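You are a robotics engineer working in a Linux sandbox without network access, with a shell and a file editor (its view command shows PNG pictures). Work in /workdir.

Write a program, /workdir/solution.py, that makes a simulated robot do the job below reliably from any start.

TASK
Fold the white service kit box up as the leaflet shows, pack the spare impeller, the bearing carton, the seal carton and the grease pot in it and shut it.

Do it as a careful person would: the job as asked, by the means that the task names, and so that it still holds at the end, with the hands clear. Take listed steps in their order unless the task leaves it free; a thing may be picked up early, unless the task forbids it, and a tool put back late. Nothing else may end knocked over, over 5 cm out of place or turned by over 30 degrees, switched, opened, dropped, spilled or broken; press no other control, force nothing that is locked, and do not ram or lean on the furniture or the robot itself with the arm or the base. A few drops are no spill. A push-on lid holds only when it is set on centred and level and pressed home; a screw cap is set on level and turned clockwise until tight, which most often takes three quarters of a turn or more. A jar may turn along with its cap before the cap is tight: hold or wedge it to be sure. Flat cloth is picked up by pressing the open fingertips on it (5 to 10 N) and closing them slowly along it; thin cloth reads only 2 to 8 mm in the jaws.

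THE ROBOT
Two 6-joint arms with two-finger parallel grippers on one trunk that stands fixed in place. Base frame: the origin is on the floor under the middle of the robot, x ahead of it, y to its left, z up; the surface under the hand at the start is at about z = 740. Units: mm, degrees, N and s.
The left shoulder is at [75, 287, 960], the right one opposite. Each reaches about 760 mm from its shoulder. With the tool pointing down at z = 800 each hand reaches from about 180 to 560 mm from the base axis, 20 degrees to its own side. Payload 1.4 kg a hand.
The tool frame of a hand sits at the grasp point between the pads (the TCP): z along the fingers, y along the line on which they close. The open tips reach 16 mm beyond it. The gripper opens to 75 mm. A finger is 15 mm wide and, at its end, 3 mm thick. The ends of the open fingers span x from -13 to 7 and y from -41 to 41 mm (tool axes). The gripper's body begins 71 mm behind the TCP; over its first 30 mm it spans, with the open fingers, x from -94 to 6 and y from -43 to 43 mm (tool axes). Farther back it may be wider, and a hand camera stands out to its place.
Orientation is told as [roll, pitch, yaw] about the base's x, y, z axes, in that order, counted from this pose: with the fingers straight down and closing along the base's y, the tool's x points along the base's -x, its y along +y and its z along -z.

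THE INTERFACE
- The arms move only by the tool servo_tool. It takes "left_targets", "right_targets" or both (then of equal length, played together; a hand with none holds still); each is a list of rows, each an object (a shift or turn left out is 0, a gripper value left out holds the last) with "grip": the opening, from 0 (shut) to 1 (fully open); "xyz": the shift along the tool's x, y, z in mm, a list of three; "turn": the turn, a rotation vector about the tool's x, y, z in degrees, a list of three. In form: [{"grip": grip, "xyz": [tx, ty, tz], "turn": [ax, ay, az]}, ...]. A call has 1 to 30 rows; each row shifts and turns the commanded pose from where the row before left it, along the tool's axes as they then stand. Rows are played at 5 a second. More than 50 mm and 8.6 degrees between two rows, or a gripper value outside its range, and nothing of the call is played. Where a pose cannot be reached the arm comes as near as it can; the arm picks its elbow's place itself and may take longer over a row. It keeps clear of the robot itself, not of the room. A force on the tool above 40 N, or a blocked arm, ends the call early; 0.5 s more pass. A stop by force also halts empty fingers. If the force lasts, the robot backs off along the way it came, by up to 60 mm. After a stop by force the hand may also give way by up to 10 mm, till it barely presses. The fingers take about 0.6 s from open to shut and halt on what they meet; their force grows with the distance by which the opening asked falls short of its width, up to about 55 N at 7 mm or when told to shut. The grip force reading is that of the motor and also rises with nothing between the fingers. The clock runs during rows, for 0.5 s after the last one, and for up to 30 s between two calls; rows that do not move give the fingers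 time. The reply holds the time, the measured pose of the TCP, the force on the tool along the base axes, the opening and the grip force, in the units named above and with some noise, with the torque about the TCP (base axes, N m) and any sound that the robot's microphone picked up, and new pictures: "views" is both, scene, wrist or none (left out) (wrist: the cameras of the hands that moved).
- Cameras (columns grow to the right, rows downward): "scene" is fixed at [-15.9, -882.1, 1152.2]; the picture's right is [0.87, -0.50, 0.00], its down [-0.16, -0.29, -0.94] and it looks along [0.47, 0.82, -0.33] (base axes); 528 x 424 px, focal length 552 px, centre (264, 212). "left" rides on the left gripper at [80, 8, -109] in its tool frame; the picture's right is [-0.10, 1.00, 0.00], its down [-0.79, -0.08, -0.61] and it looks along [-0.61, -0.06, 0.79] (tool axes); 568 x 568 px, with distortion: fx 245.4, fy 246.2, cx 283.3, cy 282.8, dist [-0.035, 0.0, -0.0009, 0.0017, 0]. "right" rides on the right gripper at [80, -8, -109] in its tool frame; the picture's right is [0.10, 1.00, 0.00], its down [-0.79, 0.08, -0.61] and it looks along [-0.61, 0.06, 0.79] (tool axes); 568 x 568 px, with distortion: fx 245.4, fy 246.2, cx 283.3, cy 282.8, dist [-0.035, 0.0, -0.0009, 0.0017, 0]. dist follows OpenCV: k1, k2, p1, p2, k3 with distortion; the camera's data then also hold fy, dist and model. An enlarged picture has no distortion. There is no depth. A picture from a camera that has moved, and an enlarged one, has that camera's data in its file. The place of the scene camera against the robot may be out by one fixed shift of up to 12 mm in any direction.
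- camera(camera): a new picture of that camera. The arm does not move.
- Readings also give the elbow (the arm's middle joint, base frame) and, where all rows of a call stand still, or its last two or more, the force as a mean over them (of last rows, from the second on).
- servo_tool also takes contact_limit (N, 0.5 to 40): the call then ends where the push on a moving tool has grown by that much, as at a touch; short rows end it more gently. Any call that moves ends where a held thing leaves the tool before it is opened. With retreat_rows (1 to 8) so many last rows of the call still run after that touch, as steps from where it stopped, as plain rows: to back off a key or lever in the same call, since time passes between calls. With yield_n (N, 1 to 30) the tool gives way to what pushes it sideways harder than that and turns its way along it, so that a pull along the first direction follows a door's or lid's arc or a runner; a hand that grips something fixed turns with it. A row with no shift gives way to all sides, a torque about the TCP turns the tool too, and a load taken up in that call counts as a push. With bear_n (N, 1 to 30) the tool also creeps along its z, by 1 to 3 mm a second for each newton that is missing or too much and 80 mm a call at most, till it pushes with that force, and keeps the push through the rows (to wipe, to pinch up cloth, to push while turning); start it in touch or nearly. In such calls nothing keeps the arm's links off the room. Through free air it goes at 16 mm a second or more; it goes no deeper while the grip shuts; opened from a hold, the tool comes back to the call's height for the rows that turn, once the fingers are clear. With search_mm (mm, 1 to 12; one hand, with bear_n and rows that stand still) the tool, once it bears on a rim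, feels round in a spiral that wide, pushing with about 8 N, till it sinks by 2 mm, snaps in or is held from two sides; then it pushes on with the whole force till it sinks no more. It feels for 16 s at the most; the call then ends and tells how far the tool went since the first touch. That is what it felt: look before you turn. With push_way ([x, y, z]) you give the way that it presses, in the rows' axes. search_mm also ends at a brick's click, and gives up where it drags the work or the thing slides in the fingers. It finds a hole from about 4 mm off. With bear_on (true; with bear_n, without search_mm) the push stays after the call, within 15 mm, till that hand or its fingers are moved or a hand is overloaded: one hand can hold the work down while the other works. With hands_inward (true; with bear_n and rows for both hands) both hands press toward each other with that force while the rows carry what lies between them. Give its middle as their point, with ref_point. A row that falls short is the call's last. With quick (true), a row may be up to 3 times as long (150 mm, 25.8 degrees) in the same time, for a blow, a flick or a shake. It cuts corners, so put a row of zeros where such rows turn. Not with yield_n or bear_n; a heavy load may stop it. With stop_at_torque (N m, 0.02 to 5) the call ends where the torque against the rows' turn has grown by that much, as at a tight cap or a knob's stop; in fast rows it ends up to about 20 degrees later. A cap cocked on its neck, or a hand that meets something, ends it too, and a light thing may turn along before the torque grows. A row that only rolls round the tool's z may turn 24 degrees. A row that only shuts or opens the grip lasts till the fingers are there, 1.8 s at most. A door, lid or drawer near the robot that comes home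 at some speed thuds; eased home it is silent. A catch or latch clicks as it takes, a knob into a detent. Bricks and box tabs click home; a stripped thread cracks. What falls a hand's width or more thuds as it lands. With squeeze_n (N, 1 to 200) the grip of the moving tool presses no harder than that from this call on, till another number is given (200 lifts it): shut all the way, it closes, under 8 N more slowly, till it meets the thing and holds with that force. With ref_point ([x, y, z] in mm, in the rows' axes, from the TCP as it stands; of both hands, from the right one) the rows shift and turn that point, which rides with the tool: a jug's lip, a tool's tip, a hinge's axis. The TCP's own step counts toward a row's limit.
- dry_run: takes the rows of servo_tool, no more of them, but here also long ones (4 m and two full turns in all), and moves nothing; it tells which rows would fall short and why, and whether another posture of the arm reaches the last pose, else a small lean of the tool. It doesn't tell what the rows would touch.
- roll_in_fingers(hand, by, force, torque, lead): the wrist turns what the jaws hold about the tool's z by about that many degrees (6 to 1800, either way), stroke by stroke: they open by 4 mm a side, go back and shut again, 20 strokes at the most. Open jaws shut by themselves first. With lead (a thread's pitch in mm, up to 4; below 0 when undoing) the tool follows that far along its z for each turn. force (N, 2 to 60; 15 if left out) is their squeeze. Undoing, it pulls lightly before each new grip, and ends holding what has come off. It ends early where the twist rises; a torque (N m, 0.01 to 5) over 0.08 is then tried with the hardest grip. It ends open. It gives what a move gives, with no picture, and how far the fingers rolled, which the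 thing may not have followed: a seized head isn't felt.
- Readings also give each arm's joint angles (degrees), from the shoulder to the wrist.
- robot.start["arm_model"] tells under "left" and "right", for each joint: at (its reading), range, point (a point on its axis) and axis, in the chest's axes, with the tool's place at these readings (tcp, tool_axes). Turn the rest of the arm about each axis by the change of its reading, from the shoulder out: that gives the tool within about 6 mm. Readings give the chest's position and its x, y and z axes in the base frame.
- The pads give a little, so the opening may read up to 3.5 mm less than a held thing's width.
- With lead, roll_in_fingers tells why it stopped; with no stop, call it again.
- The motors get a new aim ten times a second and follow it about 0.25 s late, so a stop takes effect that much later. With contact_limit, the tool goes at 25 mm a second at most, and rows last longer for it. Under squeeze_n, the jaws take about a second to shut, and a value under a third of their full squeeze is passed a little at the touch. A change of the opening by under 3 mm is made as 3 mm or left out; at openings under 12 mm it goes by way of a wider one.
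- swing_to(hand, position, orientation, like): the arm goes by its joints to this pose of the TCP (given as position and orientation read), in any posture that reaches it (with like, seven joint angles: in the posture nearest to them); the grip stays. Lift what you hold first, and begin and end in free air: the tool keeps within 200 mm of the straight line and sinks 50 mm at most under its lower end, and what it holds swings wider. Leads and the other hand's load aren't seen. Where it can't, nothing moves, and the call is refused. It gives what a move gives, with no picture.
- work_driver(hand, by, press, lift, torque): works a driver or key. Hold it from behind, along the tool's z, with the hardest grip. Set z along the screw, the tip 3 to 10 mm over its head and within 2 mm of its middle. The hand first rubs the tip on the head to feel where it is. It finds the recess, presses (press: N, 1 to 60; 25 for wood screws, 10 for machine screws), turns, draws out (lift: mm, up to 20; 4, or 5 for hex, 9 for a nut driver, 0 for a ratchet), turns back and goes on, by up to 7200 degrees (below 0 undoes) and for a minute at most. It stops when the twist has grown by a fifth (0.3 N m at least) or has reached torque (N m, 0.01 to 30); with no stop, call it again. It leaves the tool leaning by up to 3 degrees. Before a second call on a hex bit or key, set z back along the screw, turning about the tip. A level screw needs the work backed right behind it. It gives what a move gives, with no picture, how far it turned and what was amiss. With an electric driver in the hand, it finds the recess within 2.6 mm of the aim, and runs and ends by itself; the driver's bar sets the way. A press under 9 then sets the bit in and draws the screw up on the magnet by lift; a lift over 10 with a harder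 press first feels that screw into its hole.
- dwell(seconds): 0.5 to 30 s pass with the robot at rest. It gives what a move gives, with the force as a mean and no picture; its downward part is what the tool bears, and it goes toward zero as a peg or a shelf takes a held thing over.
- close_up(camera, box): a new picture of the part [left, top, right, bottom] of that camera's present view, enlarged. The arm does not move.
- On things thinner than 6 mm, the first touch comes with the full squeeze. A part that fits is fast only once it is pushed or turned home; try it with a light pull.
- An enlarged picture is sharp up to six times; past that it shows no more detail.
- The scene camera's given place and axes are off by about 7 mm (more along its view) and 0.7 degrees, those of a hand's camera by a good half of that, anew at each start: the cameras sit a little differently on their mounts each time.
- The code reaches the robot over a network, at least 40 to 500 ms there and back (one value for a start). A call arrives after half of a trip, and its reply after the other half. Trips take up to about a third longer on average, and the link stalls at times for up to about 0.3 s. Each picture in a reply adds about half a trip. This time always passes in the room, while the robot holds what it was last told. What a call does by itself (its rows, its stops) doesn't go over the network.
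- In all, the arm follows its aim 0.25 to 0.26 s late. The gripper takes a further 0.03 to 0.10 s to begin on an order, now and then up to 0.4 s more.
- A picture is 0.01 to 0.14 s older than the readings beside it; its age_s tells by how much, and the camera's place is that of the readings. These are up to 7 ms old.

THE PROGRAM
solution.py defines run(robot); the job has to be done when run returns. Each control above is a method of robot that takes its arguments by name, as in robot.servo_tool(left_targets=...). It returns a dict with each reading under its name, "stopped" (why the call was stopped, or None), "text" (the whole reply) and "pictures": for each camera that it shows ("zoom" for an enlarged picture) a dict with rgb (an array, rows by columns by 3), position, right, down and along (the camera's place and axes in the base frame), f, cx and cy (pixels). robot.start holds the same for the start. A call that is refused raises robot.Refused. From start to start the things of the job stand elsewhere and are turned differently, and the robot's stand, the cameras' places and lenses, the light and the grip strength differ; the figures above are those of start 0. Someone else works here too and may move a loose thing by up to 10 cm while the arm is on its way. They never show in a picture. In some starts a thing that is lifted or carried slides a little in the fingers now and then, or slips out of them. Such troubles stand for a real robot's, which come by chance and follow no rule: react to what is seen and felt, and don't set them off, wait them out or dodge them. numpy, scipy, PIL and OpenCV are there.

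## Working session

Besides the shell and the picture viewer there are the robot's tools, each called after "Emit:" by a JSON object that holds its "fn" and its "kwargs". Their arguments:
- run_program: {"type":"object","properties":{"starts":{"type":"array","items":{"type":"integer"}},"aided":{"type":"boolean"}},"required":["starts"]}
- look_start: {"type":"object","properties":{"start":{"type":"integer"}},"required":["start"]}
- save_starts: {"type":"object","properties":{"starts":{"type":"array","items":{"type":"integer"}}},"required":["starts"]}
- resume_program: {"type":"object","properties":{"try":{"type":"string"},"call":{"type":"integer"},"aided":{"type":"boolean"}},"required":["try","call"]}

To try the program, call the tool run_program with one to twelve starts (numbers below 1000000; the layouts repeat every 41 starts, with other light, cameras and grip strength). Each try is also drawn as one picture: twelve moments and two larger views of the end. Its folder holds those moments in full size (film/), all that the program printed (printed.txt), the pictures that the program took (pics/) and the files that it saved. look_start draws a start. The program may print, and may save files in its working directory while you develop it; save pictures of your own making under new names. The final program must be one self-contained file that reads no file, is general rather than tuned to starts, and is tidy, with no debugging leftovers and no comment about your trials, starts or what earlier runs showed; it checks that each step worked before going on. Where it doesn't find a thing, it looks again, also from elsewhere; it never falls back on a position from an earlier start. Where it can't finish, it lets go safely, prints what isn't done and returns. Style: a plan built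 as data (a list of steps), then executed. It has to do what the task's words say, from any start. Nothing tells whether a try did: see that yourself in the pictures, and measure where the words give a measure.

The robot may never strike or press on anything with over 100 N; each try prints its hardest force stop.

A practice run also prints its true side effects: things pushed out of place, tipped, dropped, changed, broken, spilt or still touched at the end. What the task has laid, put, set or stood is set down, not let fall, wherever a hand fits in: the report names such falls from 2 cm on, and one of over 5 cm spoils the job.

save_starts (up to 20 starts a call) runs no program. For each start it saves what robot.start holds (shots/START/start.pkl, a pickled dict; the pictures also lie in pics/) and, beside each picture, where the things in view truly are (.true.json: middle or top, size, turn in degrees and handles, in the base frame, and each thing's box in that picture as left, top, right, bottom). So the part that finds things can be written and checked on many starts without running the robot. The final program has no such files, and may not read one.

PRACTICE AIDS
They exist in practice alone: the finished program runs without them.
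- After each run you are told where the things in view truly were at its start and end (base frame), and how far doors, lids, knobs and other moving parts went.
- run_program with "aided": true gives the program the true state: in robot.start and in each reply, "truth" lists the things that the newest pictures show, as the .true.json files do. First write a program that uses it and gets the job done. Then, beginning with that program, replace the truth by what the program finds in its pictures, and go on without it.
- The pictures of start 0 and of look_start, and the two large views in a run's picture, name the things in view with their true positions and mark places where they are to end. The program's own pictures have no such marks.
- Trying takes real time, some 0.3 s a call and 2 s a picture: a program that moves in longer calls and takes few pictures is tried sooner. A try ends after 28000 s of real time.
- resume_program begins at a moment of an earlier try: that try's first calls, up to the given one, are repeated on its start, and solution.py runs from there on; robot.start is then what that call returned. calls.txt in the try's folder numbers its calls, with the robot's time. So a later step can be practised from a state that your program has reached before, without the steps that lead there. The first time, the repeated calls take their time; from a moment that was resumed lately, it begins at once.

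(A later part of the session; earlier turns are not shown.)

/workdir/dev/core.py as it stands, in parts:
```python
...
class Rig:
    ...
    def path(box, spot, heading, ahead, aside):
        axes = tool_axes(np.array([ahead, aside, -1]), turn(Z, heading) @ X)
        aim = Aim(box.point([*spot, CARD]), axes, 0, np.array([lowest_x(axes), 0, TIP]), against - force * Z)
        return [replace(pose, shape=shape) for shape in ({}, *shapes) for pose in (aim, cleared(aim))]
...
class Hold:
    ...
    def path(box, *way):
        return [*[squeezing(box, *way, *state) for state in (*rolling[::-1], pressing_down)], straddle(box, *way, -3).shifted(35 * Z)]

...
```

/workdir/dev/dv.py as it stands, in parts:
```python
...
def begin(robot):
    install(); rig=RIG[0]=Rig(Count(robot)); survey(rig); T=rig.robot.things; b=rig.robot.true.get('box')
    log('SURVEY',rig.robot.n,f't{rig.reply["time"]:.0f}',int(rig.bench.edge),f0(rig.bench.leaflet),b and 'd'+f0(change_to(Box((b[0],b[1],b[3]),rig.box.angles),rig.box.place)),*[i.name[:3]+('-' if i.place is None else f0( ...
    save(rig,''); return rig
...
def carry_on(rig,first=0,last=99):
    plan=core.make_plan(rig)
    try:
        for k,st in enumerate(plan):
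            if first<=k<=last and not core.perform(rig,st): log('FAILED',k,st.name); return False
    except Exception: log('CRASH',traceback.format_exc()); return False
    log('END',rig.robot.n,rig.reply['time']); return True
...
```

Emit:
{"fn": "resume_program", "kwargs": {"try": "082_start1", "call": 93, "aided": true}}

```text
start 1: the program ran to its end; ended at 405 s after 82 calls; force stops 0; side effects: none; picture: runs/084_start1/film.png
truly, at the start (base frame, mm): white service kit box middle [303.0, 37.0, 741.0], turned 160.0 degrees; spare impeller middle [312.0, 327.0, 749.0], turned 17.0 degrees; white service kit box inside top [302.0, 35.0, 743.0], turned 160.0 degrees; bearing carton middle [402.0, 371.0, 748.0], turned 163.0 degrees; seal carton middle [394.0, -254.0, 749.0], turned -134.0 degrees; grease pot middle [491.0, -368.0, 749.0], turned -115.0 degrees; white service kit box inner wall middle [360.0, 196.0, 741.0], turned to -0.0 degrees (shut 90.0, open 0.0); white service kit box wall top middle [351.0, 170.0, 741.0], turned to -0.0 degrees (shut 90.0, open 0.0); white service kit box left back ear middle [380.0, -110.0, 741.0], turned to 0.0 degrees (shut 90.0, open 0.0); white service kit box front wall middle [341.0, 143.0, 741.0], turned to -0.0 degrees (shut 90.0, open 0.0); white service kit box back wall middle [265.0, -69.0, 741.0], turned to -0.0 degrees (shut 90.0, open 0.0); white service kit box left lid wing middle [333.0, -210.0, 741.0], turned to 0.0 degrees (shut 90.0, open 0.0); white service kit box lid middle [229.0, -169.0, 741.0], turned to 0.0 degrees (shut 90.0, open 0.0); white service kit box left front ear middle [456.0, 101.0, 741.0], turned to -0.0 degrees (shut 90.0, open 0.0); white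 service kit box right front ear middle [226.0, 184.0, 741.0], turned to -0.0 degrees (shut 90.0, open 0.0); white service kit box left side middle [418.0, -5.0, 741.0], turned to 0.0 degrees (shut 90.0, open 0.0)
truly, at the end (base frame, mm): white service kit box middle [404.0, -101.0, 741.0], turned -173.0 degrees; spare impeller middle [312.0, 327.0, 749.0], turned 17.0 degrees; white service kit box inside top [404.0, -102.0, 743.0], turned -173.0 degrees; bearing carton middle [402.0, 371.0, 748.0], turned 163.0 degrees; white service kit box right back ear middle [314.0, -224.0, 767.0], turned to -12.8 degrees (shut 90.0, open 0.0); white service kit box right lid wing middle [320.0, -336.0, 742.0], turned to 0.2 degrees (shut 90.0, open 0.0); white service kit box lid middle [431.0, -318.0, 742.0], turned to -0.0 degrees (shut 90.0, open 0.0); white service kit box back wall middle [418.0, -212.0, 742.0], turned to 0.0 degrees (shut 90.0, open 0.0); white service kit box right side middle [307.0, -113.0, 767.0], turned to 87.3 degrees (shut 90.0, open 0.0); white service kit box lid flap middle [444.0, -420.0, 742.0], turned to 0.4 degrees (shut 90.0, open 0.0); white service kit box left lid wing middle [542.0, -308.0, 742.0], turned to 0.2 degrees (shut 90.0, open 0.0); white service kit box inner wall middle [382.0, 68.0, 742.0], turned to -0.0 degrees (shut 90.0, open 0.0); white service kit box left back ear middle [539.0, -196.0, 742.0], turned to 0.4 degrees (shut 90.0, open 0.0); white service kit box right front ear middle [286.0, -3.0, 767.0], turned to -12.8 degrees (shut 90.0, open 0.0); white service kit box wall top middle [386.0, 39.0, 742.0], turned to 0.5 degrees (shut 90.0, open 0.0); white service kit box left side middle [525.0, -85.0, 742.0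], turned to 0.1 degrees (shut 90.0, open 0.0)
truly, parts that move: white service kit box inner wall turns from 90 (shut) to 0 (open) degrees: -0 at the start, -0 to -0 on the way, -0 at the end; white service kit box wall top turns from 90 (shut) to 0 (open) degrees: -0 at the start, -0 to 0.6 on the way, 0.5 at the end; white service kit box left back ear turns from 90 (shut) to 0 (open) degrees: 0 at the start, 0 to 0.4 on the way, 0.4 at the end; white service kit box front wall turns from 90 (shut) to 0 (open) degrees: -0 at the start, -0.1 to 0.1 on the way, 0 at the end; white service kit box back wall turns from 90 (shut) to 0 (open) degrees: -0 at the start, -0 to 0.1 on the way, 0 at the end; white service kit box left lid wing turns from 90 (shut) to 0 (open) degrees: 0 at the start, 0 to 0.2 on the way, 0.2 at the end; white service kit box lid turns from 90 (shut) to 0 (open) degrees: 0 at the start, -0.1 to 0 on the way, -0 at the end; white service kit box left front ear turns from 90 (shut) to 0 (open) degrees: -0 at the start, -0 to 0.2 on the way, 0.1 at the end
```

```bash
cd /workdir; grep -E "pair|fold_over|track|SEEN|ODD|SAYS" runs/084_start1/log.txt | head -50 | cut -c1-150
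```

```text
  pair ('left', ((50, -120), 90, -0.2, 0), ((50, 220), 180, 0.4, 0))
SEEN 105 t256 s1.00 @404,-103,-165 d-15,-1,-1
  pair ('right', ((-49.7), -1, 25, (-9.2), 0), (((6.5), (-59.9)), 180, 0.1, 0))
113 fold_over r@162,48,6 e4,-2,-1 r0,-1,-0 F0,-1,-1 w0/37
114 fold_over r@161,48,-0 e4,-1,0 r0,-1,-0 F-2,-2,-8 w0/36
115 fold_over r@145,53,8 e-1,3,-1 r1,-1,-1 F-7,-3,1 w0/37 box407,-101,741,-164,0 RS=16
116 fold_over r@133,56,23 e1,6,-4 r1,-1,-1 F-7,-4,3 w0/36 box411,-98,741,-163,0 RS=35
117 track r@122,56,35 e-1,6,-2 r1,-1,-1 F-7,-2,-0 w0/37 RS=54
118 track r@99,54,44 e-14,5,3 r1,2,-1 F-5,-1,-1 w0/37 RS=82
119 track r@91,54,45 e-19,4,3 r1,3,-1 F-5,0,-2 w0/37 RS=90
120 track r@87,54,44 e-19,4,3 r1,3,-1 F-5,0,-3 w0/36 RS=95
121 track r@82,54,39 e-17,4,2 r1,3,-1 F-6,0,-2 w0/36 RS=103
122 track r@79,53,33 e-10,3,-1 r1,2,-1 F-6,-1,-3 w0/36 RS=110
123 track r@73,52,30 e-7,2,-3 r1,1,-1 F-5,0,-2 w0/36 RS=121
124 track r@67,53,26 e-7,3,-6 r2,1,-0 F-5,1,-3 w0/37 RS=133
125 track r@66,52,25 e-3,3,-7 r2,0,-0 F-7,1,-5 w0/36 RS=135 RFE=-1
126 track r@66,53,25 e-1,3,-8 r2,0,-0 F-6,1,-4 w0/36 RBE=-2
127 track r@66,52,25 e2,3,-10 r2,-1,-0 F-7,2,-3 w0/37 RFE=-3
129 fold_over r@107,50,76 e-6,1,0 r0,1,0 F1,1,2 w0/37 RS=80 RBE=-1 RFE=-1
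SEEN 134 t319 s0.96 RBE=-1 RFE=-1 RS=80 @411,-98,-162 d-15,-1,-1
SEEN 146 t345 s0.97 @403,-101,-173 d-15,-1,-0
  pair ('left', ((49.7), -1, -25, (60.6), 0), (((6.5), (29.9)), 225, -0.2, 0.8))
154 fold_over l@124,-53,47 e3,-3,-2 r-1,0,0 F0,0,-1 w0/37
155 fold_over l@124,-53,37 e3,-3,-4 r-1,0,0 F1,0,-1 w0/37
156 fold_over l@108,-49,40 e1,1,3 r0,0,-0 F1,-1,-0 w0/37 RS=84
157 fold_over l@98,-49,40 e1,1,1 r0,0,-1 F-2,3,0 w0/37 RS=94
158 track l@95,-49,39 e2,1,-2 r0,0,-0 F-2,2,0 w0/37 RS=97
159 track l@88,-50,39 e1,0,-3 r0,0,-0 F-4,2,0 w0/37 RS=106
160 track l@85,-50,39 e2,-1,-3 r0,0,-1 F-4,2,0 w0/37 RS=110
161 track l@81,-51,37 e3,-1,-3 r0,0,-1 F-3,2,0 w0/37 RS=117
162 track l@77,-51,36 e3,-1,-3 r0,0,-1 F-3,1,-0 w0/37 RS=123
163 track l@72,-51,32 e2,-1,-5 r-1,0,-1 F-5,2,-2 w0/37 RS=131
164 track l@69,-51,30 e2,-1,-5 r0,0,-1 F-5,0,-2 w0/37 RS=135
165 track l@68,-51,28 e4,-1,-4 r-1,0,-1 F-7,2,-5 w0/37 RS=138 RFE=-6 RBE=-6
166 track l@66,-51,26 e7,-1,-2 r-1,0,-1 F-7,2,-9 w0/37 RS=142 RFE=-15 RBE=-15
167 track l@65,-51,25 e8,-1,-3 r-1,-1,-1 F-8,3,-10 w0/37 RS=144 RFE=-21 RBE=-21
168 track l@65,-51,24 e8,-1,-3 r-1,-1,-1 F-7,2,-10 w0/37 RS=146 RFE=-26 RBE=-26
170 fold_over l@113,-48,77 e-3,2,3 r1,0,1 F0,0,0 w0/37 RS=87 RFE=-13 RBE=-13
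SEEN 175 t404 s0.93 RBE=-13 RFE=-13 RS=87 @404,-101,-173 d-16,-1,-0
```

```bash
cd /workdir; cat > solution.py <<'E'
import sys; sys.path.insert(0,'/workdir/dev')
from dv import *
def run(robot):
    carry_on(begin(robot))
E
cp -r src dev/src_ctx12a; nproc; df -h /workdir | tail -1
```

```text
2
/dev/vda        252G   13G   70G  15% /
```

Emit:
{"fn": "run_program", "kwargs": {"starts": [9,30,0,2,3,5,6,7,8,10,11,14], "aided": true}}

```text
start 9: the program ran to its end; ended at 1471 s after 688 calls; force stops 0; side effects: none; picture: runs/085_start9/film.png
truly, at the start (base frame, mm): white service kit box middle [279.0, 80.0, 741.0], turned 161.0 degrees; spare impeller middle [522.0, 451.0, 749.0], turned 126.0 degrees; white service kit box inside top [279.0, 78.0, 743.0], turned 161.0 degrees; bearing carton middle [294.0, 429.0, 748.0], turned 76.0 degrees; seal carton middle [505.0, -390.0, 749.0], turned -115.0 degrees; grease pot middle [458.0, -271.0, 749.0], turned -111.0 degrees; white service kit box wall top middle [326.0, 213.0, 741.0], turned to -0.0 degrees (shut 90.0, open 0.0); white service kit box inner wall middle [335.0, 240.0, 741.0], turned to -0.0 degrees (shut 90.0, open 0.0); white service kit box front wall middle [316.0, 186.0, 741.0], turned to -0.0 degrees (shut 90.0, open 0.0); white service kit box left front ear middle [431.0, 146.0, 741.0], turned to -0.0 degrees (shut 90.0, open 0.0); white service kit box left side middle [394.0, 40.0, 741.0], turned to 0.0 degrees (shut 90.0, open 0.0); white service kit box back wall middle [242.0, -26.0, 741.0], turned to -0.0 degrees (shut 90.0, open 0.0); white service kit box right front ear middle [201.0, 226.0, 741.0], turned to -0.0 degrees (shut 90.0, open 0.0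); white service kit box lid middle [207.0, -127.0, 741.0], turned to -0.0 degrees (shut 90.0, open 0.0); white service kit box left back ear middle [358.0, -66.0, 741.0], turned to 0.0 degrees (shut 90.0, open 0.0); white service kit box left lid wing middle [311.0, -167.0, 741.0], turned to 0.0 degrees (shut 90.0, open 0.0)
truly, at the end (base frame, mm): white service kit box middle [377.0, 39.0, 741.0], turned -169.0 degrees; spare impeller middle [408.0, 75.0, 752.0], turned 111.0 degrees; white service kit box inside top [377.0, 37.0, 743.0], turned -169.0 degrees; bearing carton middle [323.0, 61.0, 751.0], turned -78.0 degrees; white service kit box wall top middle [360.0, 121.0, 793.0], turned to 80.0 degrees (shut 90.0, open 0.0); white service kit box front wall middle [360.0, 124.0, 767.0], turned to 89.5 degrees (shut 90.0, open 0.0); white service kit box inner wall middle [361.0, 117.0, 769.0], turned to 99.1 degrees (shut 90.0, open 0.0); white service kit box lid flap middle [362.0, 113.0, 765.0], turned to 85.1 degrees (shut 90.0, open 0.0); white service kit box right back ear middle [326.0, -56.0, 767.0], turned to 89.8 degrees (shut 90.0, open 0.0); white service kit box lid middle [378.0, 32.0, 789.0], turned to 94.6 degrees (shut 90.0, open 0.0); white service kit box right side middle [282.0, 20.0, 767.0], turned to 89.7 degrees (shut 90.0, open 0.0); white service kit box right lid wing middle [287.0, 16.0, 769.0], turned to 88.0 degrees (shut 90.0, open 0.0); white service kit box back wall middle [394.0, -47.0, 767.0], turned to 87.7 degrees (shut 90.0, open 0.0); white service kit box left side middle [471.0, 58.0, 767.0], turned to 89.7 degrees (shut 90.0, open 0.0); white service kit box left lid wing middle [468.0, 52.0, 769.0], turned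 to 89.3 degrees (shut 90.0, open 0.0); white service kit box left back ear middle [460.0, -30.0, 767.0], turned to 89.5 degrees (shut 90.0, open 0.0)
truly, parts that move: white service kit box wall top turns from 90 (shut) to 0 (open) degrees: -0 at the start, -0.3 to 97.2 on the way, 80 at the end; white service kit box inner wall turns from 90 (shut) to 0 (open) degrees: -0 at the start, -0 to 112.5 on the way, 99.1 at the end; white service kit box front wall turns from 90 (shut) to 0 (open) degrees: -0 at the start, -0.1 to 90.9 on the way, 89.5 at the end; white service kit box left front ear turns from 90 (shut) to 0 (open) degrees: -0 at the start, -31.9 to 153.9 on the way, 89.6 at the end; white service kit box left side turns from 90 (shut) to 0 (open) degrees: 0 at the start, -0.1 to 147.8 on the way, 89.7 at the end; white service kit box back wall turns from 90 (shut) to 0 (open) degrees: -0 at the start, -1.6 to 90.5 on the way, 87.7 at the end; white service kit box right front ear turns from 90 (shut) to 0 (open) degrees: -0 at the start, -7 to 154.7 on the way, 89.6 at the end; white service kit box lid turns from 90 (shut) to 0 (open) degrees: -0 at the start, -0.8 to 94.6 on the way, 94.6 at the end

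start 30: the program ran to its end; ended at 1460 s after 699 calls; force stops 0; side effects: none; picture: runs/085_start30/film.png
truly, at the start (base frame, mm): white service kit box middle [425.0, -117.0, 741.0], turned 5.0 degrees; spare impeller middle [514.0, 319.0, 749.0], turned 44.0 degrees; white service kit box inside top [425.0, -115.0, 743.0], turned 5.0 degrees; bearing carton middle [613.0, 284.0, 748.0], turned 80.0 degrees; seal carton middle [614.0, -419.0, 749.0], turned -77.0 degrees; grease pot middle [506.0, -391.0, 749.0], turned -65.0 degrees; white service kit box lid flap middle [399.0, 204.0, 741.0], turned to 0.0 degrees (shut 90.0, open 0.0); white service kit box inner wall middle [438.0, -286.0, 741.0], turned to -0.0 degrees (shut 90.0, open 0.0); white service kit box left front ear middle [312.0, -239.0, 741.0], turned to -0.0 degrees (shut 90.0, open 0.0); white service kit box wall top middle [436.0, -258.0, 741.0], turned to -0.0 degrees (shut 90.0, open 0.0); white service kit box front wall middle [434.0, -229.0, 741.0], turned to -0.0 degrees (shut 90.0, open 0.0); white service kit box lid middle [407.0, 102.0, 741.0], turned to 0.0 degrees (shut 90.0, open 0.0); white service kit box left lid wing middle [295.0, 96.0, 741.0], turned to 0.0 degrees (shut 90.0, open 0.0); white service kit box right lid wing middle [518.0, 114.0, 741.0], turned to 0.0 degrees (shut 90.0, open 0.0)
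truly, at the end (base frame, mm): white service kit box middle [395.0, -35.0, 741.0], turned -4.0 degrees; white service kit box wall top middle [390.0, -119.0, 793.0], turned to 79.5 degrees (shut 90.0, open 0.0); white service kit box front wall middle [389.0, -122.0, 767.0], turned to 89.5 degrees (shut 90.0, open 0.0); white service kit box inner wall middle [390.0, -115.0, 769.0], turned to 99.6 degrees (shut 90.0, open 0.0); white service kit box lid flap middle [390.0, -110.0, 770.0], turned to 86.8 degrees (shut 90.0, open 0.0); white service kit box left back ear middle [333.0, 53.0, 767.0], turned to 89.6 degrees (shut 90.0, open 0.0); white service kit box lid middle [396.0, -28.0, 792.0], turned to 93.0 degrees (shut 90.0, open 0.0); white service kit box left side middle [299.0, -29.0, 767.0], turned to 89.3 degrees (shut 90.0, open 0.0); white service kit box left lid wing middle [303.0, -25.0, 772.0], turned to 88.0 degrees (shut 90.0, open 0.0); white service kit box back wall middle [402.0, 52.0, 767.0], turned to 87.5 degrees (shut 90.0, open 0.0); white service kit box right lid wing middle [488.0, -38.0, 772.0], turned to 88.4 degrees (shut 90.0, open 0.0); white service kit box right side middle [492.0, -42.0, 767.0], turned to 89.3 degrees (shut 90.0, open 0.0)
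truly, parts that move: white service kit box lid flap turns from 90 (shut) to 0 (open) degrees: 0 at the start, -14.5 to 100.7 on the way, 86.8 at the end; white service kit box inner wall turns from 90 (shut) to 0 (open) degrees: -0 at the start, -0 to 112.9 on the way, 99.6 at the end; white service kit box left front ear turns from 90 (shut) to 0 (open) degrees: -0 at the start, -18.9 to 154.9 on the way, 89.6 at the end; white service kit box wall top turns from 90 (shut) to 0 (open) degrees: -0 at the start, -0.2 to 97.3 on the way, 79.5 at the end; white service kit box front wall turns from 90 (shut) to 0 (open) degrees: -0 at the start, -0.1 to 91.6 on the way, 89.5 at the end; white service kit box lid turns from 90 (shut) to 0 (open) degrees: 0 at the start, -0.6 to 93 on the way, 93 at the end; white service kit box left lid wing turns from 90 (shut) to 0 (open) degrees: 0 at the start, 0 to 150.6 on the way, 88 at the end; white service kit box right lid wing turns from 90 (shut) to 0 (open) degrees: 0 at the start, -0.5 to 151.5 on the way, 88.4 at the end

start 0: the program ran to its end; ended at 1494 s after 707 calls; force stops 0; side effects: none; picture: runs/085_start0/film.png
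truly, at the start (base frame, mm): white service kit box middle [428.0, 18.0, 741.0], turned -175.0 degrees; spare impeller middle [639.0, 179.0, 749.0], turned 109.0 degrees; white service kit box inside top [428.0, 16.0, 743.0], turned -175.0 degrees; bearing carton middle [424.0, 270.0, 748.0], turned -92.0 degrees; seal carton middle [508.0, -498.0, 749.0], turned -111.0 degrees; grease pot middle [302.0, -366.0, 749.0], turned -155.0 degrees; white service kit box right lid wing middle [334.0, -213.0, 741.0], turned to 0.0 degrees (shut 90.0, open 0.0); white service kit box lid middle [446.0, -201.0, 741.0], turned to 0.0 degrees (shut 90.0, open 0.0); white service kit box lid flap middle [454.0, -303.0, 741.0], turned to 0.0 degrees (shut 90.0, open 0.0); white service kit box right back ear middle [315.0, -104.0, 741.0], turned to 0.0 degrees (shut 90.0, open 0.0); white service kit box right front ear middle [297.0, 120.0, 741.0], turned to -0.0 degrees (shut 90.0, open 0.0); white service kit box back wall middle [437.0, -94.0, 741.0], turned to -0.0 degrees (shut 90.0, open 0.0); white service kit box right side middle [306.0, 8.0, 741.0], turned to 0.0 degrees (shut 90.0, open 0.0); white service kit box left lid wing middle [557.0, -195.0, 741.0], turned to 0.0 degrees (shut 90.0, open 0.0); white service kit box front wall middle [419.0, 130.0, 741.0], turned to -0.0 degrees (shut 90.0, open 0.0); white service kit box wall top middle [416.0, 158.0, 741.0], turned to -0.0 degrees (shut 90.0, open 0.0)
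truly, at the end (base frame, mm): white service kit box middle [371.0, 51.0, 741.0], turned -167.0 degrees; white service kit box wall top middle [352.0, 133.0, 793.0], turned to 81.4 degrees (shut 90.0, open 0.0); white service kit box front wall middle [351.0, 136.0, 767.0], turned to 89.5 degrees (shut 90.0, open 0.0); white service kit box inner wall middle [353.0, 129.0, 768.0], turned to 97.7 degrees (shut 90.0, open 0.0); white service kit box lid flap middle [354.0, 126.0, 765.0], turned to 88.4 degrees (shut 90.0, open 0.0); white service kit box lid middle [372.0, 47.0, 789.0], turned to 91.9 degrees (shut 90.0, open 0.0); white service kit box right back ear middle [322.0, -45.0, 767.0], turned to 90.0 degrees (shut 90.0, open 0.0); white service kit box right lid wing middle [281.0, 29.0, 769.0], turned to 88.0 degrees (shut 90.0, open 0.0); white service kit box right side middle [276.0, 30.0, 767.0], turned to 89.5 degrees (shut 90.0, open 0.0); white service kit box left side middle [465.0, 73.0, 767.0], turned to 89.8 degrees (shut 90.0, open 0.0); white service kit box back wall middle [390.0, -33.0, 767.0], turned to 90.4 degrees (shut 90.0, open 0.0)
truly, parts that move: white service kit box right lid wing turns from 90 (shut) to 0 (open) degrees: 0 at the start, 0 to 149.5 on the way, 88 at the end; white service kit box lid turns from 90 (shut) to 0 (open) degrees: 0 at the start, -0.8 to 91.9 on the way, 91.9 at the end; white service kit box lid flap turns from 90 (shut) to 0 (open) degrees: 0 at the start, -14.7 to 140.2 on the way, 88.4 at the end; white service kit box right back ear turns from 90 (shut) to 0 (open) degrees: 0 at the start, -7 to 155.3 on the way, 90 at the end; white service kit box right front ear turns from 90 (shut) to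 0 (open) degrees: -0 at the start, -7.1 to 154.4 on the way, 89.6 at the end; white service kit box back wall turns from 90 (shut) to 0 (open) degrees: -0 at the start, -0.2 to 90.7 on the way, 90.4 at the end; white service kit box right side turns from 90 (shut) to 0 (open) degrees: 0 at the start, 0 to 138 on the way, 89.5 at the end; white service kit box left lid wing turns from 90 (shut) to 0 (open) degrees: 0 at the start, 0 to 150.9 on the way, 88 at the end

start 2: the program ran to its end; ended at 1714 s after 764 calls; force stops 0; side effects: none; picture: runs/085_start2/film.png
truly, at the start (base frame, mm): white service kit box middle [347.0, -36.0, 741.0], turned -4.0 degrees; spare impeller middle [278.0, 384.0, 749.0], turned 178.0 degrees; white service kit box inside top [348.0, -34.0, 743.0], turned -4.0 degrees; bearing carton middle [529.0, 403.0, 748.0], turned 71.0 degrees; seal carton middle [370.0, -483.0, 749.0], turned 127.0 degrees; grease pot middle [576.0, -304.0, 749.0], turned -108.0 degrees; white service kit box back wall middle [355.0, 76.0, 741.0], turned to -0.0 degrees (shut 90.0, open 0.0); white service kit box lid middle [363.0, 183.0, 741.0], turned to 0.0 degrees (shut 90.0, open 0.0); white service kit box left back ear middle [234.0, 84.0, 741.0], turned to 0.0 degrees (shut 90.0, open 0.0); white service kit box left lid wing middle [251.0, 194.0, 741.0], turned to 0.0 degrees (shut 90.0, open 0.0); white service kit box right lid wing middle [475.0, 178.0, 741.0], turned to 0.0 degrees (shut 90.0, open 0.0); white service kit box left side middle [226.0, -28.0, 741.0], turned to 0.0 degrees (shut 90.0, open 0.0); white service kit box right back ear middle [477.0, 67.0, 741.0], turned to 0.0 degrees (shut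 90.0, open 0.0); white service kit box lid flap middle [370.0, 285.0, 741.0], turned to 0.0 degrees (shut 90.0, open 0.0); white service kit box right side middle [469.0, -45.0, 741.0], turned to 0.0 degrees (shut 90.0, open 0.0); white service kit box front wall middle [340.0, -148.0, 741.0], turned to -0.0 degrees (shut 90.0, open 0.0)
truly, at the end (base frame, mm): white service kit box middle [396.0, -39.0, 741.0], turned -5.0 degrees; white service kit box wall top middle [388.0, -122.0, 793.0], turned to 81.0 degrees (shut 90.0, open 0.0); white service kit box left front ear middle [321.0, -116.0, 767.0], turned to 89.6 degrees (shut 90.0, open 0.0); white service kit box front wall middle [388.0, -125.0, 767.0], turned to 89.5 degrees (shut 90.0, open 0.0); white service kit box inner wall middle [388.0, -118.0, 768.0], turned to 98.1 degrees (shut 90.0, open 0.0); white service kit box lid flap middle [389.0, -114.0, 766.0], turned to 85.6 degrees (shut 90.0, open 0.0); white service kit box left back ear middle [335.0, 51.0, 767.0], turned to 89.6 degrees (shut 90.0, open 0.0); white service kit box back wall middle [403.0, 49.0, 767.0], turned to 87.6 degrees (shut 90.0, open 0.0); white service kit box left side middle [299.0, -30.0, 767.0], turned to 89.6 degrees (shut 90.0, open 0.0); white service kit box lid middle [396.0, -32.0, 790.0], turned to 94.2 degrees (shut 90.0, open 0.0); white service kit box left lid wing middle [304.0, -26.0, 770.0], turned to 87.9 degrees (shut 90.0, open 0.0); white service kit box right lid wing middle [488.0, -43.0, 770.0], turned to 88.0 degrees (shut 90.0, open 0.0); white service kit box right side middle [492.0, -47.0, 767.0], turned to 89.6 degrees (shut 90.0, open 0.0)
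truly, parts that move: white service kit box back wall turns from 90 (shut) to 0 (open) degrees: -0 at the start, -0.5 to 90.5 on the way, 87.6 at the end; white service kit box lid turns from 90 (shut) to 0 (open) degrees: 0 at the start, -2.2 to 94.2 on the way, 94.2 at the end; white service kit box left back ear turns from 90 (shut) to 0 (open) degrees: 0 at the start, -7.7 to 155 on the way, 89.6 at the end; white service kit box left lid wing turns from 90 (shut) to 0 (open) degrees: 0 at the start, 0 to 150.4 on the way, 87.9 at the end; white service kit box right lid wing turns from 90 (shut) to 0 (open) degrees: 0 at the start, -0.6 to 150.7 on the way, 88 at the end; white service kit box left side turns from 90 (shut) to 0 (open) degrees: 0 at the start, 0 to 138.3 on the way, 89.6 at the end; white service kit box right back ear turns from 90 (shut) to 0 (open) degrees: 0 at the start, -26.4 to 154.6 on the way, 89.5 at the end; white service kit box lid flap turns from 90 (shut) to 0 (open) degrees: 0 at the start, -17.9 to 99.1 on the way, 85.6 at the end

start 3: the program ran to its end; ended at 1536 s after 684 calls; force stops 1, the hardest at 40 N; side effects: none; picture: runs/085_start3/film.png
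truly, at the start (base frame, mm): white service kit box middle [457.0, 82.0, 741.0], turned 128.0 degrees; spare impeller middle [501.0, 423.0, 749.0], turned -58.0 degrees; white service kit box inside top [456.0, 81.0, 743.0], turned 128.0 degrees; bearing carton middle [406.0, 441.0, 748.0], turned 98.0 degrees; seal carton middle [560.0, -317.0, 749.0], turned -85.0 degrees; grease pot middle [629.0, -109.0, 749.0], turned -165.0 degrees; white service kit box right side middle [382.0, 178.0, 741.0], turned to 0.0 degrees (shut 90.0, open 0.0); white service kit box right back ear middle [294.0, 109.0, 741.0], turned to 0.0 degrees (shut 90.0, open 0.0); white service kit box right front ear middle [470.0, 247.0, 741.0], turned to -0.0 degrees (shut 90.0, open 0.0); white service kit box right lid wing middle [213.0, 32.0, 741.0], turned to 0.0 degrees (shut 90.0, open 0.0); white service kit box back wall middle [369.0, 13.0, 741.0], turned to -0.0 degrees (shut 90.0, open 0.0); white service kit box front wall middle [546.0, 151.0, 741.0], turned to -0.0 degrees (shut 90.0, open 0.0); white service kit box wall top middle [568.0, 169.0, 741.0], turned to -0.0 degrees (shut 90.0, open 0.0); white service kit box left lid wing middle [351.0, -144.0, 741.0], turned to 0.0 degrees (shut 90.0, open 0.0); white service kit box inner wall middle [591.0, 186.0, 741.0], turned to -0.0 degrees (shut 90.0, open 0.0); white service kit box lid middle [285.0, -53.0, 741.0], turned to -0.0 degrees (shut 90.0, open 0.0)
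truly, at the end (base frame, mm): white service kit box middle [377.0, 41.0, 741.0], turned -168.0 degrees; white service kit box wall top middle [360.0, 122.0, 793.0], turned to 79.5 degrees (shut 90.0, open 0.0); white service kit box front wall middle [359.0, 126.0, 767.0], turned to 89.5 degrees (shut 90.0, open 0.0); white service kit box inner wall middle [361.0, 119.0, 769.0], turned to 99.6 degrees (shut 90.0, open 0.0); white service kit box lid flap middle [362.0, 114.0, 766.0], turned to 85.7 degrees (shut 90.0, open 0.0); white service kit box right back ear middle [327.0, -55.0, 767.0], turned to 89.5 degrees (shut 90.0, open 0.0); white service kit box lid middle [378.0, 34.0, 790.0], turned to 94.1 degrees (shut 90.0, open 0.0); white service kit box right side middle [282.0, 21.0, 767.0], turned to 89.6 degrees (shut 90.0, open 0.0); white service kit box right lid wing middle [287.0, 18.0, 770.0], turned to 87.9 degrees (shut 90.0, open 0.0); white service kit box back wall middle [395.0, -45.0, 767.0], turned to 87.6 degrees (shut 90.0, open 0.0); white service kit box left side middle [472.0, 60.0, 767.0], turned to 89.6 degrees (shut 90.0, open 0.0); white service kit box left lid wing middle [468.0, 55.0, 770.0], turned to 88.3 degrees (shut 90.0, open 0.0)
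truly, parts that move: white service kit box right side turns from 90 (shut) to 0 (open) degrees: 0 at the start, 0 to 137.4 on the way, 89.6 at the end; white service kit box right back ear turns from 90 (shut) to 0 (open) degrees: 0 at the start, -5.8 to 155.3 on the way, 89.5 at the end; white service kit box right front ear turns from 90 (shut) to 0 (open) degrees: -0 at the start, -5.8 to 154.5 on the way, 89.9 at the end; white service kit box right lid wing turns from 90 (shut) to 0 (open) degrees: 0 at the start, 0 to 150.1 on the way, 87.9 at the end; white service kit box back wall turns from 90 (shut) to 0 (open) degrees: -0 at the start, -1 to 90.5 on the way, 87.6 at the end; white service kit box front wall turns from 90 (shut) to 0 (open) degrees: -0 at the start, -0.1 to 91.8 on the way, 89.5 at the end; white service kit box wall top turns from 90 (shut) to 0 (open) degrees: -0 at the start, -0.3 to 97.7 on the way, 79.5 at the end; white service kit box left lid wing turns from 90 (shut) to 0 (open) degrees: 0 at the start, 0 to 152.4 on the way, 88.3 at the end

start 5: the program ran to its end; ended at 1876 s after 831 calls; force stops 0; side effects: none; picture: runs/085_start5/film.png
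truly, at the start (base frame, mm): white service kit box middle [434.0, -55.0, 741.0], turned -179.0 degrees; spare impeller middle [476.0, 215.0, 749.0], turned -116.0 degrees; white service kit box inside top [434.0, -57.0, 743.0], turned -179.0 degrees; bearing carton middle [301.0, 314.0, 748.0], turned -122.0 degrees; seal carton middle [235.0, -425.0, 749.0], turned -24.0 degrees; grease pot middle [529.0, -462.0, 749.0], turned -80.0 degrees; white service kit box right front ear middle [311.0, 56.0, 741.0], turned to -0.0 degrees (shut 90.0, open 0.0); white service kit box inner wall middle [432.0, 114.0, 741.0], turned to -0.0 degrees (shut 90.0, open 0.0); white service kit box wall top middle [433.0, 86.0, 741.0], turned to -0.0 degrees (shut 90.0, open 0.0); white service kit box front wall middle [433.0, 57.0, 741.0], turned to -0.0 degrees (shut 90.0, open 0.0); white service kit box right back ear middle [314.0, -169.0, 741.0], turned to 0.0 degrees (shut 90.0, open 0.0); white service kit box right lid wing middle [325.0, -279.0, 741.0], turned to 0.0 degrees (shut 90.0, open 0.0); white service kit box right side middle [312.0, -57.0, 741.0], turned to 0.0 degrees (shut 90.0, open 0.0); white service kit box back wall middle [436.0, -168.0, 741.0], turned to -0.0 degrees (shut 90.0, open 0.0); white service kit box lid middle [437.0, -275.0, 741.0], turned to 0.0 degrees (shut 90.0, open 0.0); white service kit box lid flap middle [438.0, -377.0, 741.0], turned to 0.0 degrees (shut 90.0, open 0.0)
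truly, at the end (base frame, mm): white service kit box middle [391.0, 27.0, 741.0], turned -171.0 degrees; spare impeller middle [422.0, 67.0, 752.0], turned -127.0 degrees; white service kit box inside top [391.0, 25.0, 743.0], turned -171.0 degrees; white service kit box wall top middle [377.0, 109.0, 793.0], turned to 81.9 degrees (shut 90.0, open 0.0); white service kit box front wall middle [377.0, 113.0, 767.0], turned to 89.5 degrees (shut 90.0, open 0.0); white service kit box inner wall middle [378.0, 106.0, 768.0], turned to 97.6 degrees (shut 90.0, open 0.0); white service kit box lid flap middle [379.0, 101.0, 765.0], turned to 84.6 degrees (shut 90.0, open 0.0); white service kit box right back ear middle [337.0, -66.0, 767.0], turned to 89.7 degrees (shut 90.0, open 0.0); white service kit box lid middle [392.0, 20.0, 789.0], turned to 94.7 degrees (shut 90.0, open 0.0); white service kit box back wall middle [404.0, -60.0, 767.0], turned to 87.7 degrees (shut 90.0, open 0.0); white service kit box right side middle [295.0, 12.0, 767.0], turned to 89.7 degrees (shut 90.0, open 0.0); white service kit box right lid wing middle [300.0, 8.0, 769.0], turned to 88.3 degrees (shut 90.0, open 0.0); white service kit box left side middle [486.0, 42.0, 767.0], turned to 89.8 degrees (shut 90.0, open 0.0); white service kit box left lid wing middle [482.0, 37.0, 769.0], turned to 89.8 degrees (shut 90.0, open 0.0); white service kit box left back ear middle [471.0, -45.0, 767.0], turned to 89.5 degrees (shut 90.0, open 0.0)
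truly, parts that move: white service kit box right front ear turns from 90 (shut) to 0 (open) degrees: -0 at the start, -19.6 to 155.6 on the way, 89.6 at the end; white service kit box inner wall turns from 90 (shut) to 0 (open) degrees: -0 at the start, -0 to 111.4 on the way, 97.6 at the end; white service kit box wall top turns from 90 (shut) to 0 (open) degrees: -0 at the start, -0.2 to 97.4 on the way, 81.9 at the end; white service kit box front wall turns from 90 (shut) to 0 (open) degrees: -0 at the start, -0.1 to 91.9 on the way, 89.5 at the end; white service kit box right back ear turns from 90 (shut) to 0 (open) degrees: 0 at the start, -19.5 to 154.4 on the way, 89.7 at the end; white service kit box right lid wing turns from 90 (shut) to 0 (open) degrees: 0 at the start, 0 to 151.3 on the way, 88.3 at the end; white service kit box right side turns from 90 (shut) to 0 (open) degrees: 0 at the start, 0 to 143.3 on the way, 89.7 at the end; white service kit box back wall turns from 90 (shut) to 0 (open) degrees: -0 at the start, -0.4 to 90.5 on the way, 87.7 at the end

start 6: the program ran to its end; ended at 787 s after 536 calls; force stops 0; side effects: none; picture: runs/085_start6/film.png
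truly, at the start (base frame, mm): white service kit box middle [405.0, 146.0, 741.0], turned 161.0 degrees; spare impeller middle [472.0, 438.0, 749.0], turned -32.0 degrees; white service kit box inside top [405.0, 145.0, 743.0], turned 161.0 degrees; bearing carton middle [663.0, 285.0, 748.0], turned 91.0 degrees; seal carton middle [286.0, -243.0, 749.0], turned 90.0 degrees; grease pot middle [435.0, -305.0, 749.0], turned 11.0 degrees; white service kit box right lid wing middle [227.0, -27.0, 741.0], turned to 0.0 degrees (shut 90.0, open 0.0); white service kit box lid middle [333.0, -61.0, 741.0], turned to 0.0 degrees (shut 90.0, open 0.0); white service kit box right front ear middle [327.0, 293.0, 741.0], turned to -0.0 degrees (shut 90.0, open 0.0); white service kit box right side middle [290.0, 186.0, 741.0], turned to 0.0 degrees (shut 90.0, open 0.0); white service kit box lid flap middle [299.0, -158.0, 741.0], turned to 0.0 degrees (shut 90.0, open 0.0); white service kit box right back ear middle [253.0, 81.0, 741.0], turned to 0.0 degrees (shut 90.0, open 0.0); white service kit box back wall middle [368.0, 40.0, 741.0], turned to -0.0 degrees (shut 90.0, open 0.0); white service kit box front wall middle [443.0, 252.0, 741.0], turned to -0.0 degrees (shut 90.0, open 0.0); white service kit box wall top middle [452.0, 279.0, 741.0], turned to -0.0 degrees (shut 90.0, open 0.0); white service kit box inner wall middle [461.0, 306.0, 741.0], turned to -0.0 degrees (shut 90.0, open 0.0)
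truly, at the end (base frame, mm): white service kit box middle [431.0, 31.0, 741.0], turned 179.0 degrees; spare impeller middle [472.0, 438.0, 749.0], turned -32.0 degrees; white service kit box inside top [431.0, 30.0, 743.0], turned 179.0 degrees; bearing carton middle [385.0, 513.0, 748.0], turned 61.0 degrees; seal carton middle [378.0, -443.0, 749.0], turned -91.0 degrees; grease pot middle [410.0, -545.0, 749.0], turned 102.0 degrees; white service kit box right lid wing middle [315.0, -189.0, 742.0], turned to 0.3 degrees (shut 90.0, open 0.0); white service kit box right front ear middle [313.0, 146.0, 751.0], turned to 0.1 degrees (shut 90.0, open 0.0); white service kit box lid flap middle [425.0, -290.0, 742.0], turned to 0.1 degrees (shut 90.0, open 0.0); white service kit box inner wall middle [434.0, 201.0, 742.0], turned to -0.0 degrees (shut 90.0, open 0.0); white service kit box lid middle [427.0, -188.0, 742.0], turned to -0.0 degrees (shut 90.0, open 0.0); white service kit box wall top middle [434.0, 172.0, 742.0], turned to 0.4 degrees (shut 90.0, open 0.0); white service kit box right back ear middle [309.0, -78.0, 751.0], turned to 0.0 degrees (shut 90.0, open 0.0); white service kit box front wall middle [433.0, 143.0, 742.0], turned to 0.3 degrees (shut 90.0, open 0.0); white service kit box right side middle [311.0, 34.0, 751.0], turned to 21.5 degrees (shut 90.0, open 0.0); white service kit box back wall middle [429.0, -81.0, 742.0], turned to 0.0 degrees (shut 90.0, open 0.0)
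truly, parts that move: white service kit box right lid wing turns from 90 (shut) to 0 (open) degrees: 0 at the start, 0 to 0.3 on the way, 0.3 at the end; white service kit box lid turns from 90 (shut) to 0 (open) degrees: 0 at the start, 0 to 0 on the way, -0 at the end; white service kit box right front ear turns from 90 (shut) to 0 (open) degrees: -0 at the start, -0 to 0.1 on the way, 0.1 at the end; white service kit box right side turns from 90 (shut) to 0 (open) degrees: 0 at the start, 0 to 44.3 on the way, 21.5 at the end; white service kit box lid flap turns from 90 (shut) to 0 (open) degrees: 0 at the start, 0 to 0.1 on the way, 0.1 at the end; white service kit box right back ear turns from 90 (shut) to 0 (open) degrees: 0 at the start, 0 to 0.1 on the way, 0 at the end; white service kit box back wall turns from 90 (shut) to 0 (open) degrees: -0 at the start, -0 to 0.1 on the way, 0 at the end; white service kit box front wall turns from 90 (shut) to 0 (open) degrees: -0 at the start, -0 to 0.5 on the way, 0.3 at the end

start 7: the program ran to its end; ended at 1412 s after 679 calls; force stops 0; side effects: none; picture: runs/085_start7/film.png
truly, at the start (base frame, mm): white service kit box middle [400.0, 70.0, 741.0], turned -151.0 degrees; spare impeller middle [371.0, 379.0, 749.0], turned -92.0 degrees; white service kit box inside top [401.0, 69.0, 743.0], turned -151.0 degrees; bearing carton middle [685.0, 239.0, 748.0], turned 65.0 degrees; seal carton middle [596.0, -380.0, 749.0], turned -174.0 degrees; grease pot middle [580.0, -478.0, 749.0], turned -51.0 degrees; white service kit box right lid wing middle [412.0, -179.0, 741.0], turned to 0.0 degrees (shut 90.0, open 0.0); white service kit box right back ear middle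 [348.0, -87.0, 741.0], turned to 0.0 degrees (shut 90.0, open 0.0); white service kit box lid middle [508.0, -121.0, 741.0], turned to 0.0 degrees (shut 90.0, open 0.0); white service kit box back wall middle [455.0, -28.0, 741.0], turned to -0.0 degrees (shut 90.0, open 0.0); white service kit box right side middle [293.0, 10.0, 741.0], turned to 0.0 degrees (shut 90.0, open 0.0); white service kit box lid flap middle [558.0, -210.0, 741.0], turned to 0.0 degrees (shut 90.0, open 0.0); white service kit box left lid wing middle [607.0, -69.0, 741.0], turned to 0.0 degrees (shut 90.0, open 0.0); white service kit box left back ear middle [561.0, 33.0, 741.0], turned to 0.0 degrees (shut 90.0, open 0.0); white service kit box inner wall middle [317.0, 218.0, 741.0], turned to -0.0 degrees (shut 90.0, open 0.0); white service kit box right front ear middle [238.0, 108.0, 741.0], turned to -0.0 degrees (shut 90.0, open 0.0)
truly, at the end (base frame, mm): white service kit box middle [395.0, 40.0, 741.0], turned -175.0 degrees; spare impeller middle [428.0, 70.0, 752.0], turned 61.0 degrees; white service kit box inside top [395.0, 38.0, 743.0], turned -175.0 degrees; bearing carton middle [340.0, 71.0, 751.0], turned 5.0 degrees; white service kit box wall top middle [388.0, 123.0, 793.0], turned to 78.0 degrees (shut 90.0, open 0.0); white service kit box front wall middle [388.0, 126.0, 767.0], turned to 89.6 degrees (shut 90.0, open 0.0); white service kit box inner wall middle [388.0, 119.0, 769.0], turned to 101.1 degrees (shut 90.0, open 0.0); white service kit box lid flap middle [389.0, 115.0, 767.0], turned to 85.7 degrees (shut 90.0, open 0.0); white service kit box right back ear middle [333.0, -49.0, 767.0], turned to 89.7 degrees (shut 90.0, open 0.0); white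 service kit box right side middle [298.0, 32.0, 767.0], turned to 89.6 degrees (shut 90.0, open 0.0); white service kit box lid middle [395.0, 33.0, 790.0], turned to 94.0 degrees (shut 90.0, open 0.0); white service kit box right lid wing middle [303.0, 28.0, 770.0], turned to 87.9 degrees (shut 90.0, open 0.0); white service kit box back wall middle [402.0, -48.0, 767.0], turned to 87.6 degrees (shut 90.0, open 0.0); white service kit box left back ear middle [469.0, -38.0, 767.0], turned to 89.4 degrees (shut 90.0, open 0.0); white service kit box left lid wing middle [487.0, 43.0, 770.0], turned to 88.2 degrees (shut 90.0, open 0.0); white service kit box left side middle [491.0, 47.0, 767.0], turned to 89.6 degrees (shut 90.0, open 0.0)
truly, parts that move: white service kit box right lid wing turns from 90 (shut) to 0 (open) degrees: 0 at the start, 0 to 150.9 on the way, 87.9 at the end; white service kit box right back ear turns from 90 (shut) to 0 (open) degrees: 0 at the start, -13.4 to 155.2 on the way, 89.7 at the end; white service kit box lid turns from 90 (shut) to 0 (open) degrees: 0 at the start, -0.6 to 94 on the way, 94 at the end; white service kit box back wall turns from 90 (shut) to 0 (open) degrees: -0 at the start, -0.4 to 90.5 on the way, 87.6 at the end; white service kit box right side turns from 90 (shut) to 0 (open) degrees: 0 at the start, 0 to 141 on the way, 89.6 at the end; white service kit box lid flap turns from 90 (shut) to 0 (open) degrees: 0 at the start, -15.1 to 103.1 on the way, 85.7 at the end; white service kit box left lid wing turns from 90 (shut) to 0 (open) degrees: 0 at the start, -0.1 to 151.7 on the way, 88.2 at the end; white service kit box left back ear turns from 90 (shut) to 0 (open) degrees: 0 at the start, -9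 to 154.5 on the way, 89.4 at the end

start 8: the program ran to its end; ended at 1478 s after 668 calls; force stops 0; side effects: none; picture: runs/085_start8/film.png
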